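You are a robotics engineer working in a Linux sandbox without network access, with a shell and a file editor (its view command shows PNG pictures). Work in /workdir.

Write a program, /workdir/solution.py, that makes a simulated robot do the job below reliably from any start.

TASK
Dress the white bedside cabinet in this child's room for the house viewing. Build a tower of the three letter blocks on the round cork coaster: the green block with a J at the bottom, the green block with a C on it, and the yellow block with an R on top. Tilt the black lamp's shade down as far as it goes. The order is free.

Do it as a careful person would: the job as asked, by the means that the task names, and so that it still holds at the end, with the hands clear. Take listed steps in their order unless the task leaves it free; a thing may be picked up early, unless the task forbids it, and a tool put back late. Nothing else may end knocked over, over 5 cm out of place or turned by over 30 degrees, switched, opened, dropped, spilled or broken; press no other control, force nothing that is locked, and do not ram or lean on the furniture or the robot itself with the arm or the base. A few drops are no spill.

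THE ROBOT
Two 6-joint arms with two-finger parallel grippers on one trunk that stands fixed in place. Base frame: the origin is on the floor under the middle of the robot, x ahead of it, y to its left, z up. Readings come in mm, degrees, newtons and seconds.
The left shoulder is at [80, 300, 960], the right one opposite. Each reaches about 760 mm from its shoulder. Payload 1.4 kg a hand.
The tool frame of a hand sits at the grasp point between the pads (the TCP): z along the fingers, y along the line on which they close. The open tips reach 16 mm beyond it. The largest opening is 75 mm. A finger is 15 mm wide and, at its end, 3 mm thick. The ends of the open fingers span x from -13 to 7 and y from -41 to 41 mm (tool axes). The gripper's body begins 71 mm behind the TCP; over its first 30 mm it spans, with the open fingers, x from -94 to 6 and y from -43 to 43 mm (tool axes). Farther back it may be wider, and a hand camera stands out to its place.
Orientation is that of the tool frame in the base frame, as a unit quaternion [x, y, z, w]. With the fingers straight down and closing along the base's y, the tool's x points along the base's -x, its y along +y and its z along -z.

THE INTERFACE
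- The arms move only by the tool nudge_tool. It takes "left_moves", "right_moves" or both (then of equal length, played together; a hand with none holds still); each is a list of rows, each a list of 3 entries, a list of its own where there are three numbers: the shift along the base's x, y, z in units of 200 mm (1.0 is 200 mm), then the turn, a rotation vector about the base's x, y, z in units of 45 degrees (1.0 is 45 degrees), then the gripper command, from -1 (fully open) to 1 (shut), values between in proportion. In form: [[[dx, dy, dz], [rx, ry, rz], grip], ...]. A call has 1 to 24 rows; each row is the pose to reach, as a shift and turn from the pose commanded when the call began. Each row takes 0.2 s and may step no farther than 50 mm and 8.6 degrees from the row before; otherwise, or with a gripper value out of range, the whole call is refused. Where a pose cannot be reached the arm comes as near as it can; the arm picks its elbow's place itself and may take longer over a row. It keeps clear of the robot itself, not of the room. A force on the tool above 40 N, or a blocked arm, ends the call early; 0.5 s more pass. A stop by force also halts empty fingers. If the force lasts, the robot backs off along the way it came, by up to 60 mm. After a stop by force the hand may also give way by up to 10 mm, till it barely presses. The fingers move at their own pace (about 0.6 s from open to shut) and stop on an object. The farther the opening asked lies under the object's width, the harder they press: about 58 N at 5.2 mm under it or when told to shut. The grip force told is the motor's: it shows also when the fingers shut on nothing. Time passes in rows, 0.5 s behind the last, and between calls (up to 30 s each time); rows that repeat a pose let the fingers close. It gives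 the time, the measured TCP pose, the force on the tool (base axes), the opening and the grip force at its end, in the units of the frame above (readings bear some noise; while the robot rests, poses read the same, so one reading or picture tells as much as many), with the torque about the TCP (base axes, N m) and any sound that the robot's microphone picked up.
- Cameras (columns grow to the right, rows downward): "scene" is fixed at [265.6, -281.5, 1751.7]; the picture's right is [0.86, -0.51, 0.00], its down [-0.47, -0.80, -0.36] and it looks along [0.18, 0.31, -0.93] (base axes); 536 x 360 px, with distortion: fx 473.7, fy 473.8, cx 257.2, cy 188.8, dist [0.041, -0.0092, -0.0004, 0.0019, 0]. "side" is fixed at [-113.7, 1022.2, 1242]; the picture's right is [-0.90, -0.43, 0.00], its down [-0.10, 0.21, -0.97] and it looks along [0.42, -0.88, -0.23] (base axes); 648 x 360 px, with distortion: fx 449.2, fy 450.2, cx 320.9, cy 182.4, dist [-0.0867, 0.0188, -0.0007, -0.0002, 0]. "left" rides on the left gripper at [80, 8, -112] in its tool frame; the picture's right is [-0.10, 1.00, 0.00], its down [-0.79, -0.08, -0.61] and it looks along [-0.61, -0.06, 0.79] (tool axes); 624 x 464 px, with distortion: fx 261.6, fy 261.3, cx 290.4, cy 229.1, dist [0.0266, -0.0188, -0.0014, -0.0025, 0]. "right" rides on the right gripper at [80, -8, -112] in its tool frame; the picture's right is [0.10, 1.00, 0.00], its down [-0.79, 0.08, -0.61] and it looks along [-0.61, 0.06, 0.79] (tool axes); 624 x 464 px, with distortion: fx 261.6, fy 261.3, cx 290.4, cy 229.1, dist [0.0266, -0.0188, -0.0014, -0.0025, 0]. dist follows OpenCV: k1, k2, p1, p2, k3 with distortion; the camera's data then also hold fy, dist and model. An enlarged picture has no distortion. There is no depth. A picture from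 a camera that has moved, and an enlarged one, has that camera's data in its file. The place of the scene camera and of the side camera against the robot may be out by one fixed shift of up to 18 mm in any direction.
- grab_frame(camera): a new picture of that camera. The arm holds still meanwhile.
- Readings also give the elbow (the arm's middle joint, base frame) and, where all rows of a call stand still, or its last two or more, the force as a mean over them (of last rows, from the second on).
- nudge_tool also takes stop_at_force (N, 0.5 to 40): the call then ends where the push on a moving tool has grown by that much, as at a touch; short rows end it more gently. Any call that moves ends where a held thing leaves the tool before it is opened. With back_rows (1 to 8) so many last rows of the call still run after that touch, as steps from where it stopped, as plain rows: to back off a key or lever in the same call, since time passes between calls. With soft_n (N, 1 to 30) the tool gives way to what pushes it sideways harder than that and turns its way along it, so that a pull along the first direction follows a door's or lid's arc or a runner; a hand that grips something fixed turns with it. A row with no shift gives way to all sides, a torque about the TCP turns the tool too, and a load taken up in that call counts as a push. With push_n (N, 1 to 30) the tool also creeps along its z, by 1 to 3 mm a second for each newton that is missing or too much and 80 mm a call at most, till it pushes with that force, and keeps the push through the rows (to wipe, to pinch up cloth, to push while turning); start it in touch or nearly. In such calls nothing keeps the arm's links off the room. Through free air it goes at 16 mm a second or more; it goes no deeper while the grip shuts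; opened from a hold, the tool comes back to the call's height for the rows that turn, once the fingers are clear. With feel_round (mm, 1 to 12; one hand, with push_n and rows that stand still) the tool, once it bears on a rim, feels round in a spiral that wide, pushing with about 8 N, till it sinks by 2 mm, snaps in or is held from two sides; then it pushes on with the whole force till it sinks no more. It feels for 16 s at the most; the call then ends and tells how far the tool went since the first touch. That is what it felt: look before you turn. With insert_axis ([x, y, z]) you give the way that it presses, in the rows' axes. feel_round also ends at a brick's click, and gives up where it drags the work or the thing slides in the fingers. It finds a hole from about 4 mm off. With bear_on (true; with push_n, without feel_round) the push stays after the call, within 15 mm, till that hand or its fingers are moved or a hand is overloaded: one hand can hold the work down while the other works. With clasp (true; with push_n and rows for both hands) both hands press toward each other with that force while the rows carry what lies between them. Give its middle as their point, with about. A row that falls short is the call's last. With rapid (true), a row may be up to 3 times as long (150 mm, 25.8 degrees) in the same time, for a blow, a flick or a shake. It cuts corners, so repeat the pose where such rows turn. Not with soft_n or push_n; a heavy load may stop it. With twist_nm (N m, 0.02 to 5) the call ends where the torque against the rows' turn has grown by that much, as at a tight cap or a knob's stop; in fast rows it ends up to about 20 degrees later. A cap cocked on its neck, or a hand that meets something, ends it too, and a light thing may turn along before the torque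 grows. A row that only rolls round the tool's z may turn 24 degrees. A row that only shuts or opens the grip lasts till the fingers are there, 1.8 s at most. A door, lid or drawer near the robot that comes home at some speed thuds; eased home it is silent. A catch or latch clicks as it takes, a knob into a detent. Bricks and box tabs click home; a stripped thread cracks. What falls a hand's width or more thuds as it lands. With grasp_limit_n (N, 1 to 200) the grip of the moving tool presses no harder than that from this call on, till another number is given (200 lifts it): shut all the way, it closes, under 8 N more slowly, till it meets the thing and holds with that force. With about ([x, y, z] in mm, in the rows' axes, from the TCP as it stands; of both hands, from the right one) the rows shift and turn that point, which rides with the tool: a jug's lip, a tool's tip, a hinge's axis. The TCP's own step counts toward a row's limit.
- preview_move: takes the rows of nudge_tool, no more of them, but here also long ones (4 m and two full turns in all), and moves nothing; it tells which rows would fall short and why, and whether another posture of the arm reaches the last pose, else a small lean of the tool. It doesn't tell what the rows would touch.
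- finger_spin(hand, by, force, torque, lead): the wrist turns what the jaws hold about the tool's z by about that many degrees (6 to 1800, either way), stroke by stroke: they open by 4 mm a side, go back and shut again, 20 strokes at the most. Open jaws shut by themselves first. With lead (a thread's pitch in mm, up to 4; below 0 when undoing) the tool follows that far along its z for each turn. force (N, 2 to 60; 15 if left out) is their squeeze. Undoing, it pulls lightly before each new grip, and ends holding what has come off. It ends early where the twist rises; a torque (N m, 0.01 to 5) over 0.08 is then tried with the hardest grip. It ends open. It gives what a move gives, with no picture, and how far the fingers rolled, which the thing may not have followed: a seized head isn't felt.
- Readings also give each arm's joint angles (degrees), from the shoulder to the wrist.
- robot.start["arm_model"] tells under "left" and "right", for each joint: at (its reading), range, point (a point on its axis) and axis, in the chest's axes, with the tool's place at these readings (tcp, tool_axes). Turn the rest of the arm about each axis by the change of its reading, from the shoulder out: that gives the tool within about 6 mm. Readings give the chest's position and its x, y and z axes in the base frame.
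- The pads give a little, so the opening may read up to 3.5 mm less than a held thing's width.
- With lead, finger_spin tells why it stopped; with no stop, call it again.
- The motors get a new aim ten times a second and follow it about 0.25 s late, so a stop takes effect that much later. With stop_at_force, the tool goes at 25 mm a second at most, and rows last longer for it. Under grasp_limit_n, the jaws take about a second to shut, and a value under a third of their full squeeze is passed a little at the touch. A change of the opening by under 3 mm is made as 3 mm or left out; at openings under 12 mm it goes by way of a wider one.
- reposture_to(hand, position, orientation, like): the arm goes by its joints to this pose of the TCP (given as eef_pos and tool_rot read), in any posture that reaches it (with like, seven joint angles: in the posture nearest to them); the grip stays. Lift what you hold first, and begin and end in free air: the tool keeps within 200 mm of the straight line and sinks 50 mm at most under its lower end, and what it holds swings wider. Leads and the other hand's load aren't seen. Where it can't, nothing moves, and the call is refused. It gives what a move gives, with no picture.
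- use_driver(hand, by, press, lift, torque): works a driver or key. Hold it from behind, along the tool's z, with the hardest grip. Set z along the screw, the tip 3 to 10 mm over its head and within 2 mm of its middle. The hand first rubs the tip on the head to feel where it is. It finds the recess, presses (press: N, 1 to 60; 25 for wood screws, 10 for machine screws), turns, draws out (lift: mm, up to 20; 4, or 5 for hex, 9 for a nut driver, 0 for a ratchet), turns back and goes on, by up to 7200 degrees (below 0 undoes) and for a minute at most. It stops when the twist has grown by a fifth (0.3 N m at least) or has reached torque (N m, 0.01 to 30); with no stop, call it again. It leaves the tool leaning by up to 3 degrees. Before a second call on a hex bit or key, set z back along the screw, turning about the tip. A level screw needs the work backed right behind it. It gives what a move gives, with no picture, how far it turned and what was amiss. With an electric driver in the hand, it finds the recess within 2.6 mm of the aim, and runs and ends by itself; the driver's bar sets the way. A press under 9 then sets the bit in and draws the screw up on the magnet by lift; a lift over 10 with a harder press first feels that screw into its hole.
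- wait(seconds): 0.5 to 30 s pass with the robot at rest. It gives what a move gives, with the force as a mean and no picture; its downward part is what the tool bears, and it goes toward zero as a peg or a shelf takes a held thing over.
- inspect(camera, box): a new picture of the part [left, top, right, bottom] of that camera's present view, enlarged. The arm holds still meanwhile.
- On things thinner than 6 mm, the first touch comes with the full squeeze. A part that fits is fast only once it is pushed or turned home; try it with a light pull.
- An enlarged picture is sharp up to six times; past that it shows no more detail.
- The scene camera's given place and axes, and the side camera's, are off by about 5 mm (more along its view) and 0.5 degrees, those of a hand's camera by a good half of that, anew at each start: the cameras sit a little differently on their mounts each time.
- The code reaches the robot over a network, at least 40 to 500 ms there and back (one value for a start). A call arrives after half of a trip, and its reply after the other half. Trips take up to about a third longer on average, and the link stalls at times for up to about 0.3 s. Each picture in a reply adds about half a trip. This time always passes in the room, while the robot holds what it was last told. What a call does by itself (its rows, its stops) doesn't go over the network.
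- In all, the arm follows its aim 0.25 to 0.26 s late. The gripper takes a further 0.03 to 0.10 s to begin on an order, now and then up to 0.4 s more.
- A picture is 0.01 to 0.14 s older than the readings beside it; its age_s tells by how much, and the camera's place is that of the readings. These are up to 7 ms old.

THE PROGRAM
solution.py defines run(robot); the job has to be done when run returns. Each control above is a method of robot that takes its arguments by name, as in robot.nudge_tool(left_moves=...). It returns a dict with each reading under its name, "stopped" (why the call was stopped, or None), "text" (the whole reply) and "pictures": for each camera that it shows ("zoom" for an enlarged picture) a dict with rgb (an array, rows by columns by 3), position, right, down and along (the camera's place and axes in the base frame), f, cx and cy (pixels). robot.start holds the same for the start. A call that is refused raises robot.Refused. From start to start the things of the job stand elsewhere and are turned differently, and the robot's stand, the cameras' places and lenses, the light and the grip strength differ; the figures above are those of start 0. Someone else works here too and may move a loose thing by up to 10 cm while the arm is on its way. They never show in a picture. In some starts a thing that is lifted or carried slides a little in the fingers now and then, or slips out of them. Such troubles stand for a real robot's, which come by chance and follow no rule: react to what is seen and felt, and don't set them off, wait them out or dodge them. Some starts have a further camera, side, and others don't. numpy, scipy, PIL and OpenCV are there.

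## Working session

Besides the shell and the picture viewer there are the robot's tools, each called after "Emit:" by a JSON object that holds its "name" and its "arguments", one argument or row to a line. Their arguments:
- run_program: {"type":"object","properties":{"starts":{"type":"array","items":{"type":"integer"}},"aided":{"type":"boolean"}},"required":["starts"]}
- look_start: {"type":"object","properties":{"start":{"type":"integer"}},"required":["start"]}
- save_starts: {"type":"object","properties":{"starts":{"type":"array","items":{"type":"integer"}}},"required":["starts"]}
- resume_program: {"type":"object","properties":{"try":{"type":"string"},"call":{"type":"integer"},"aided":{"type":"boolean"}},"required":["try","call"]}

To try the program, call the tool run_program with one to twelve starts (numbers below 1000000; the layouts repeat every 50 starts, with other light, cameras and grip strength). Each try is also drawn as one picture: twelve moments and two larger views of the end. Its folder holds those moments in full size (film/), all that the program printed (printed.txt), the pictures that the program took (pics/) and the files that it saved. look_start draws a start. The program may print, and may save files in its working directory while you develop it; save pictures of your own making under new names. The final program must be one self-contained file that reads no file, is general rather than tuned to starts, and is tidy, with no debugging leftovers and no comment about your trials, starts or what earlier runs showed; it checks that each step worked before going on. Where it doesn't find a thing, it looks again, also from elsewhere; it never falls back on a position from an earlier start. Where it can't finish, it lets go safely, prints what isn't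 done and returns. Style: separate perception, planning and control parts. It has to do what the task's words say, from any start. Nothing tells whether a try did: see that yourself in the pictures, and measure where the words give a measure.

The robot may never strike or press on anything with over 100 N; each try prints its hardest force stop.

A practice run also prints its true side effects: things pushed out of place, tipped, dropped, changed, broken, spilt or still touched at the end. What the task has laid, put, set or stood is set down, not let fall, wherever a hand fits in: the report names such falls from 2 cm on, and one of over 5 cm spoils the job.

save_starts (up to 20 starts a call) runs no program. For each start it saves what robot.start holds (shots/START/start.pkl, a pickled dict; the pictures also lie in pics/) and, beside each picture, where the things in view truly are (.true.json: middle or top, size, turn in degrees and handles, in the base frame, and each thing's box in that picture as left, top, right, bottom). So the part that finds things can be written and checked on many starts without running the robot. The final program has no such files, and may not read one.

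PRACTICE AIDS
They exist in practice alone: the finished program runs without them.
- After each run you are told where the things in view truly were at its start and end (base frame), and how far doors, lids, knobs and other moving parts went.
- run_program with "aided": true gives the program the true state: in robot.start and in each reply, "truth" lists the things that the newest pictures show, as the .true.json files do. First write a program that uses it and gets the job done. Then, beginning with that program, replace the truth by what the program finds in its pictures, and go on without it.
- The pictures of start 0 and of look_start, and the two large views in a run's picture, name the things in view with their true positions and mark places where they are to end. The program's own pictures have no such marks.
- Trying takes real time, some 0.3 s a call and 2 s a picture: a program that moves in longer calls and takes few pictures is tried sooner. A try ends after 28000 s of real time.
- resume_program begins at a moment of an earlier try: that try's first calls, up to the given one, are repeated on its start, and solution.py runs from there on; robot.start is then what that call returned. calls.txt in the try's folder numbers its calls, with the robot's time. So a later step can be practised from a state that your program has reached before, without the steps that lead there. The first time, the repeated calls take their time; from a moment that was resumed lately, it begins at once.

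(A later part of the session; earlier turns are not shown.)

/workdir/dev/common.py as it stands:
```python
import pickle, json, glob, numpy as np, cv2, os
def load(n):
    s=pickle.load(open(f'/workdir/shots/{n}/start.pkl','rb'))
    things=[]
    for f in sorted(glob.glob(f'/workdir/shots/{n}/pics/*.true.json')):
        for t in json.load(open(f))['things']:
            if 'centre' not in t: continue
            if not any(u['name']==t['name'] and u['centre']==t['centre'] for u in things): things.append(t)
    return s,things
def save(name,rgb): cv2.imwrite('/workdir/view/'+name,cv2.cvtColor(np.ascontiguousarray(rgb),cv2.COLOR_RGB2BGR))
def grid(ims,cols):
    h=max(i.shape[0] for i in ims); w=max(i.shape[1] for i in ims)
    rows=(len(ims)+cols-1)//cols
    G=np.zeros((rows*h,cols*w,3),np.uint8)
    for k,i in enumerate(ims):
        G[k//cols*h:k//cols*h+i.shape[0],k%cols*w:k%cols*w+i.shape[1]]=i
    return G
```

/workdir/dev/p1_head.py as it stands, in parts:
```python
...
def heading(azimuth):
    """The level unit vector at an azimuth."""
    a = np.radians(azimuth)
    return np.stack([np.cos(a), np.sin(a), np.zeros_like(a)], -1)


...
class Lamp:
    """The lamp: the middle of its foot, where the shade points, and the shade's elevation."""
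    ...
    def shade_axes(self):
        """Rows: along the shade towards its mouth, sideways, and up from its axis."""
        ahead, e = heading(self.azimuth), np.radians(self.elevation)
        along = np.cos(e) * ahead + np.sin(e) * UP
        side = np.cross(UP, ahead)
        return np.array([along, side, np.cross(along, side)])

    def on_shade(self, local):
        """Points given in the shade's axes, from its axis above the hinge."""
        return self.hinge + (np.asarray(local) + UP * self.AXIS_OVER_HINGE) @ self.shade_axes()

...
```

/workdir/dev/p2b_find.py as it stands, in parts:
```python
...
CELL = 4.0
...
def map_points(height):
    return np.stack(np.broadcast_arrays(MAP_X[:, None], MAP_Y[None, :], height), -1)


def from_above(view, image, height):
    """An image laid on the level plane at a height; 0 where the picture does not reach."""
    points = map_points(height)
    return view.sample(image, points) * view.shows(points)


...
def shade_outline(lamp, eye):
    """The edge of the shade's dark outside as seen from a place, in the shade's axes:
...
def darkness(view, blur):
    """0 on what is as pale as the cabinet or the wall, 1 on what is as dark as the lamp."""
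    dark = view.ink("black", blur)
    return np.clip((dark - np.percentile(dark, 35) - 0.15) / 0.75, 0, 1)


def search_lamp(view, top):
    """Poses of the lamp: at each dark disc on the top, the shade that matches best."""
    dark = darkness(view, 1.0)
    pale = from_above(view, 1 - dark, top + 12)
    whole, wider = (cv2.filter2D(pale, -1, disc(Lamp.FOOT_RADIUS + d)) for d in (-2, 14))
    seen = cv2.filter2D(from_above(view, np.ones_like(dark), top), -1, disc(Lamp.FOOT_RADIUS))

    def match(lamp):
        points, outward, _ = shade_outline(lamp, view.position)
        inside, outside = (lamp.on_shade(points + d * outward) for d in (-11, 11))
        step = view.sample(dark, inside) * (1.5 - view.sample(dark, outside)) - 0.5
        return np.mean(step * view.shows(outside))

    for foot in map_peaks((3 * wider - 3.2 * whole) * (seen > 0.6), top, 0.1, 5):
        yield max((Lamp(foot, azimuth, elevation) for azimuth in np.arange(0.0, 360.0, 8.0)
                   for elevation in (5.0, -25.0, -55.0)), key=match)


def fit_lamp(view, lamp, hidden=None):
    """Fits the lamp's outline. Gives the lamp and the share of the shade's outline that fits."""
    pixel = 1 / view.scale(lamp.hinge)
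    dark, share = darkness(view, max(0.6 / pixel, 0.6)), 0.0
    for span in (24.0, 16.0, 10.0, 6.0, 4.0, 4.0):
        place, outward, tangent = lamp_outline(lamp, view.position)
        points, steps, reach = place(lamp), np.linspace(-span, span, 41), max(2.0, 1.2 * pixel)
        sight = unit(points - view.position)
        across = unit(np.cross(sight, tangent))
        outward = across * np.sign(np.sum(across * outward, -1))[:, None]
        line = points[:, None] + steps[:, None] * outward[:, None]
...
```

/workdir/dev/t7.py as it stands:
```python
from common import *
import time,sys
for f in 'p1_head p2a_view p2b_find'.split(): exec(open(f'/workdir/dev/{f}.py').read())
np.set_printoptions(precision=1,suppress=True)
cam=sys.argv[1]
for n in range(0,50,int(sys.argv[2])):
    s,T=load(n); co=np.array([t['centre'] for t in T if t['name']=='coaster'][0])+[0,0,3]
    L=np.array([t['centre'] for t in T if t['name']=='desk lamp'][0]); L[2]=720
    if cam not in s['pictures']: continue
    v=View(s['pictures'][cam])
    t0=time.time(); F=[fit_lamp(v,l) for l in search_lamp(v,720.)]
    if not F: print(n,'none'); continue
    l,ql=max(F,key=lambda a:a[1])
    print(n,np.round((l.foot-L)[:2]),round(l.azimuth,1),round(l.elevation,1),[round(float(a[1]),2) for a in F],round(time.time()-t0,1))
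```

View /workdir/view/z.png

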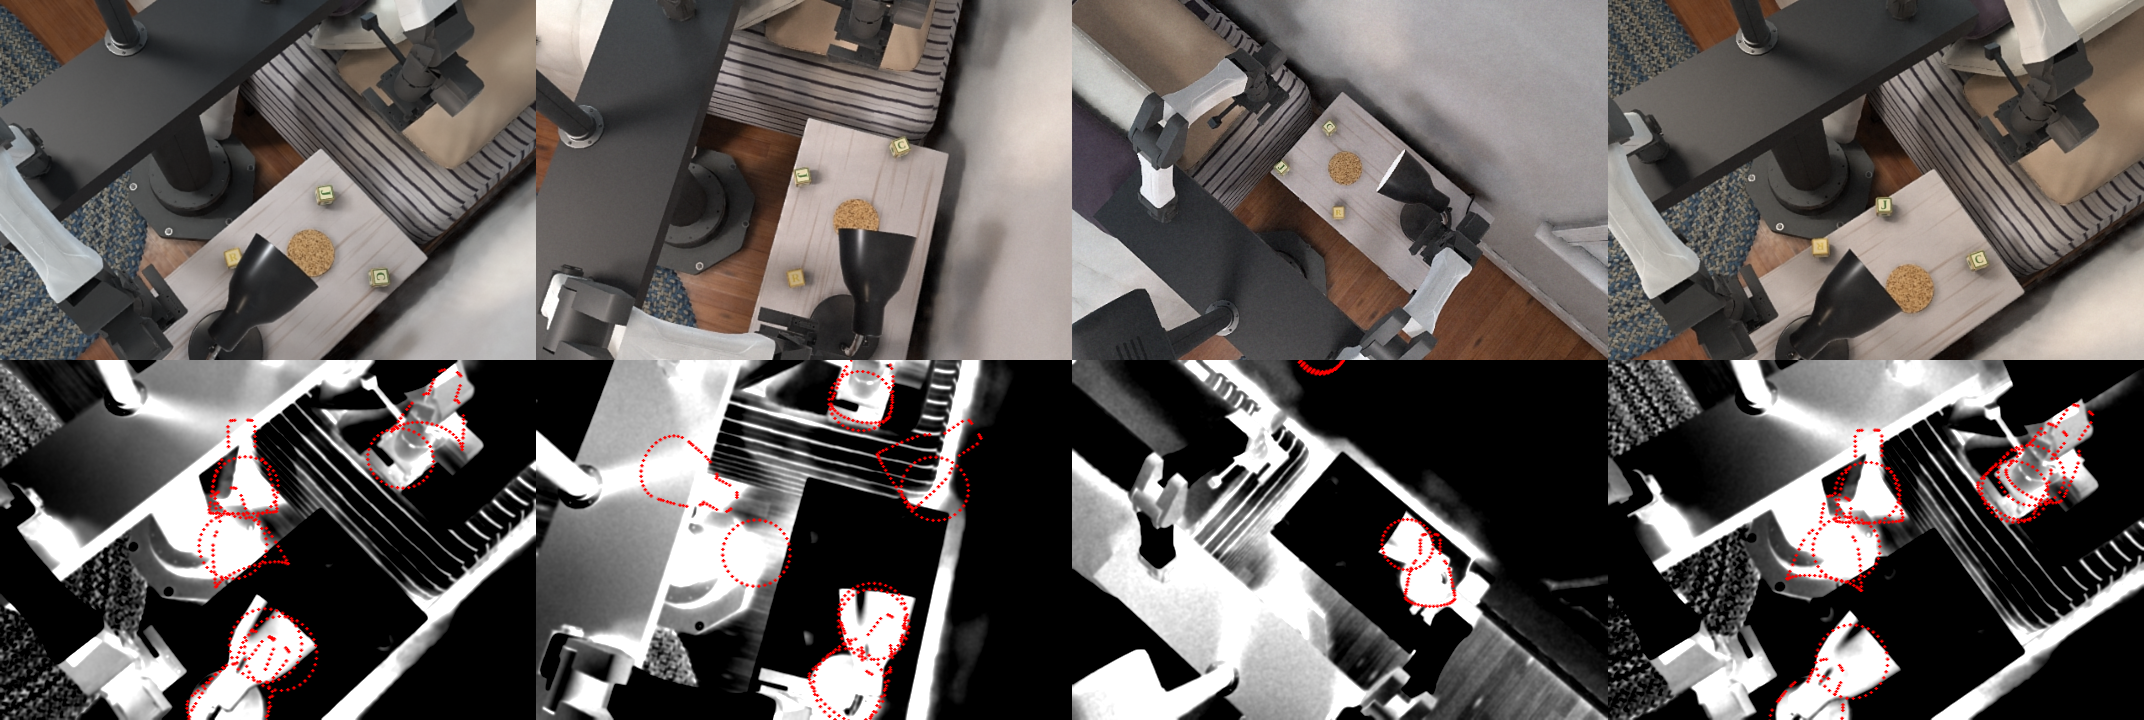

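```bash
cd /workdir/dev; python - <<'EOF'
s=open('p2b_find.py').read()
a=s.index("def search_lamp("); b=s.index("def fit_lamp(")
s=s[:a]+'''def search_lamp(view, top):
    """The poses of the lamp whose outlines best match the picture, the best first."""
    places, pad = map_points(top)[::2, ::2], 40
    middle, dark = places.mean((0, 1)), darkness(view, 1.2) + 1
    layers = np.array([np.pad(from_above(view, dark, top + z)[::2, ::2], pad)
                       for z in range(0, 420, 10)], np.float32)
    windows = np.lib.stride_tricks.sliding_window_view(layers, places.shape[:2], axis=(1, 2))

    def looked_up(points):
        x, y, z = np.rint((points - middle) / (2 * CELL, 2 * CELL, 10)).astype(int).T
        return windows[z, x + pad, y + pad]

    def contrast(points, outward):
        deep, inside, outside = (looked_up(points + d * outward) for d in (-20, -8, 10))
        return (((inside - 1) * (2.2 - outside) + 0.4 * (deep - 1) - 0.7) * (outside > 0)).mean(0)

    foot_out = heading(np.arange(0.0, 360.0, 10.0))
    foot, found = contrast(middle + 10 * UP + Lamp.FOOT_RADIUS * foot_out, foot_out), []
    for azimuth in np.arange(0.0, 360.0, 10.0):
        for elevation in (5.0, -25.0, -55.0):
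            lamp = Lamp(middle, azimuth, elevation)
            points, outward, _ = shade_outline(lamp, view.position)
            score = 0.5 * foot + contrast(lamp.on_shade(points), outward @ lamp.shade_axes())
            found.append((score.max(), replace(lamp, foot=places.reshape(-1, 3)[score.argmax()])))
    return [lamp for _, lamp in sorted(found, key=lambda pair: -pair[0])[:6]]


'''+s[b:]
open('p2b_find.py','w').write(s)
EOF
python t7.py scene 1; python t7.py side 3;  python t7.py left 5
```

```text
0 [2. 2.] 99.1 7.7 [0.82, 0.82, 0.82, 0.82, 0.82, 0.47] 0.9
1 [ 7. 10.] 99.2 4.6 [0.88, 0.88, 0.88, 0.23, 0.47, 0.88] 0.8
2 [-2. -4.] 98.6 6.1 [0.77, 0.77, 0.45, 0.77, 0.77, 0.77] 0.7
3 [-6. -3.] 99.4 7.3 [0.89, 0.89, 0.89, 0.89, 0.23, 0.12] 0.8
4 [ -1. -12.] 97.7 3.6 [0.84, 0.84, 0.84, 0.84, 0.84, 0.47] 0.7
5 [10. 11.] 98.9 5.2 [0.77, 0.77, 0.77, 0.4, 0.77, 0.77] 0.7
6 [11. -7.] 96.4 0.7 [0.93, 0.93, 0.93, 0.93, 0.93, 0.93] 0.6
7 [1. 3.] 97.2 4.7 [0.88, 0.88, 0.88, 0.88, 0.23, 0.88] 0.7
8 [13.  8.] 97.6 5.1 [0.84, 0.84, 0.84, 0.32, 0.84, 0.84] 0.7
9 [9. 3.] 98.4 6.2 [0.93, 0.93, 0.93, 0.33, 0.19, 0.18] 0.7
10 [8. 0.] 97.8 6.1 [0.86, 0.86, 0.23, 0.86, 0.37, 0.33] 0.7
11 [0. 6.] 98.7 6.2 [0.84, 0.84, 0.84, 0.84, 0.84, 0.3] 0.7
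12 [10. -6.] 97.6 4.6 [0.79, 0.4, 0.79, 0.79, 0.79, 0.49] 0.7
13 [ 3. -7.] 98.3 5.4 [0.93, 0.93, 0.93, 0.25, 0.14, 0.18] 0.7
14 [9. 2.] 98.5 5.3 [0.81, 0.81, 0.81, 0.42, 0.51, 0.19] 0.7
15 [-2. 12.] 98.2 6.1 [0.72, 0.72, 0.72, 0.42, 0.44, 0.72] 0.7
16 [1. 6.] 97.9 5.6 [0.98, 0.98, 0.98, 0.98, 0.18, 0.19] 0.8
17 [11. 15.] 97.8 6.1 [0.96, 0.96, 0.96, 0.32, 0.18, 0.96] 0.7
18 [ -1. -15.] 97.9 4.4 [0.77, 0.3, 0.77, 0.77, 0.34, 0.77] 0.7
19 [ -3. -10.] 97.6 3.0 [0.88, 0.88, 0.88, 0.88, 0.88, 0.28] 0.7
20 [ 4. -3.] 97.0 3.7 [0.81, 0.81, 0.81, 0.81, 0.81, 0.16] 0.7
21 [-5.  9.] 98.9 7.0 [0.77, 0.77, 0.32, 0.3, 0.32, 0.26] 0.8
22 [-15.   0.] 97.8 7.0 [0.89, 0.89, 0.89, 0.26, 0.89, 0.23] 0.7
23 [-1.  6.] 96.3 0.3 [0.72, 0.72, 0.72, 0.72, 0.72, 0.72] 0.7
24 [-8. -1.] 97.9 4.0 [0.82, 0.82, 0.82, 0.82, 0.82, 0.19] 0.7
25 [-5.  4.] 97.7 7.2 [0.89, 0.89, 0.49, 0.25, 0.89, 0.89] 0.7
26 [2. 8.] 97.6 4.8 [0.93, 0.93, 0.93, 0.93, 0.93, 0.4] 0.6
27 [17. -5.] 99.3 7.2 [0.89, 0.89, 0.39, 0.3, 0.3, 0.39] 0.7
28 [ 1. 11.] 97.7 3.6 [0.93, 0.93, 0.93, 0.93, 0.93, 0.46] 0.7
29 [-5.  0.] 98.2 5.6 [0.65, 0.65, 0.42, 0.65, 0.4, 0.26] 0.7
30 [-3. -1.] 98.1 5.2 [0.86, 0.86, 0.86, 0.86, 0.86, 0.86] 0.7
31 [ 1. 11.] 97.8 6.1 [0.82, 0.82, 0.82, 0.28, 0.82, 0.28] 0.6
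32 [ 9. 11.] 98.0 5.2 [0.84, 0.84, 0.84, 0.84, 0.44, 0.33] 0.8
33 [  2. -10.] 96.9 0.8 [0.77, 0.77, 0.77, 0.77, 0.77, 0.3] 0.7
34 [10.  8.] 98.0 3.7 [0.91, 0.91, 0.91, 0.91, 0.91, 0.39] 0.7
35 [-6.  3.] 98.0 5.4 [0.75, 0.75, 0.75, 0.26, 0.75, 0.75] 0.7
36 [-4. -2.] 97.1 2.9 [0.79, 0.79, 0.44, 0.26, 0.25, 0.26] 0.7
37 [-9. -1.] 97.3 3.7 [0.95, 0.95, 0.95, 0.95, 0.3, 0.28] 0.7
38 [  8. -16.] 99.3 3.5 [0.72, 0.44, 0.44, 0.32, 0.72, 0.49] 0.7
39 [3. 2.] 98.1 4.4 [0.91, 0.91, 0.91, 0.91, 0.28, 0.91] 0.6
40 [9. 2.] 97.8 3.2 [0.93, 0.93, 0.93, 0.93, 0.93, 0.93] 0.6
41 [ 8. -2.] 98.0 5.1 [0.91, 0.91, 0.91, 0.39, 0.21, 0.21] 0.7
42 [6. 1.] 98.2 5.3 [0.82, 0.82, 0.82, 0.82, 0.39, 0.82] 0.6
43 [9. 2.] 97.8 6.2 [0.93, 0.93, 0.93, 0.44, 0.16, 0.93] 0.6
44 [ 1. 13.] 96.8 4.2 [0.88, 0.88, 0.88, 0.88, 0.88, 0.32] 0.6
45 [ -1. -13.] 97.1 2.7 [0.84, 0.84, 0.84, 0.4, 0.19, 0.42] 0.6
46 [9. 6.] 97.5 5.8 [0.89, 0.89, 0.36, 0.36, 0.89, 0.39] 0.7
47 [ -0. -14.] 98.1 3.8 [0.81, 0.81, 0.81, 0.49, 0.81, 0.61] 0.7
48 [ -1. -10.] 97.9 6.1 [0.91, 0.12, 0.91, 0.49, 0.28, 0.91] 0.8
49 [-9.  6.] 97.6 2.2 [0.74, 0.74, 0.46, 0.46, 0.74, 0.74] 0.7
0 [150.  80.] 325.5 -1.1 [0.38, 0.0, 0.37, 0.12, 0.37, 0.0] 0.7
3 [-3. -4.] 99.8 6.4 [0.65, 0.65, 0.65, 0.25, 0.25, 0.02] 0.7
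6 [ 1. 17.] 98.1 10.4 [0.51, 0.51, 0.51, 0.32, 0.37, 0.23] 0.7
9 [19. 22.] 102.3 10.9 [0.61, 0.07, 0.61, 0.68, 0.13, 0.11] 0.8
12 [ 1. 18.] 99.5 8.5 [0.79, 0.79, 0.79, 0.34, 0.36, 0.38] 0.7
15 [ 3. 21.] 98.5 10.1 [0.65, 0.21, 0.25, 0.42, 0.37, 0.28] 0.8
18 [ 0. -0.] 98.0 10.4 [0.65, 0.65, 0.42, 0.15, 0.65, 0.35] 0.7
21 [ 0. 16.] 102.9 12.5 [0.65, 0.19, 0.65, 0.65, 0.14, 0.14] 0.7
24 [ 7. 11.] 101.5 8.6 [0.81, 0.26, 0.81, 0.81, 0.81, 0.19] 0.7
27 [-106.  508.] 341.5 8.8 [0.35, 0.25, 0.3, 0.33, 0.28, 0.4] 0.8
30 [ -62. -206.] 11.2 1.2 [0.25, 0.23, 0.0, 0.18, 0.4, 0.23] 0.8
33 [-5.  0.] 98.2 5.8 [0.74, 0.74, 0.4, 0.4, 0.74, 0.28] 0.8
36 [-95. 500.] 84.9 -49.5 [0.51, 0.47, 0.19, 0.54, 0.54, 0.51] 0.7
39 [-10.  -1.] 98.0 7.9 [0.74, 0.74, 0.28, 0.49, 0.74, 0.18] 0.8
42 [14.  3.] 104.4 11.0 [0.61, 0.61, 0.61, 0.63, 0.61, 0.38] 0.8
45 [6. 3.] 101.6 11.1 [0.67, 0.77, 0.67, 0.25, 0.77, 0.13] 0.8
48 [-203.  518.] 64.2 -37.7 [0.39, 0.25, 0.26, 0.26, 0.53, 0.53] 0.7
0 [-78. 633.] 271.1 -45.9 [0.11, 0.0, 0.0, 0.0, 0.0, 0.0] 0.7
5 [ 2. 31.] 0.0 5.0 [0.0, 0.0, 0.0, 0.0, 0.0, 0.0] 0.6
10 [  1. 539.] 214.7 -64.1 [0.16, 0.14, 0.25, 0.16, 0.0, 0.0] 0.8
15 [ 8. -5.] 0.0 5.0 [0.0, 0.0, 0.0, 0.0, 0.0, 0.0] 0.6
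20 [47. 10.] 0.0 5.0 [0.0, 0.0, 0.0, 0.0, 0.0, 0.0] 0.7
25 [-81. 666.] 279.9 -58.1 [0.09, 0.16, 0.0, 0.0, 0.0, 0.0] 0.7
30 [-26. 500.] 160.9 -58.2 [0.09, 0.0, 0.0, 0.0, 0.0, 0.0] 0.7
35 [ -1. 499.] 207.4 -59.4 [0.14, 0.0, 0.0, 0.0, 0.0, 0.0] 0.6
40 [ -4. 562.] 231.3 -64.7 [0.16, 0.21, 0.0, 0.0, 0.0, 0.0] 0.7
45 [ -0. 507.] 218.4 -61.3 [0.16, 0.0, 0.0, 0.0, 0.0, 0.0] 0.7
```

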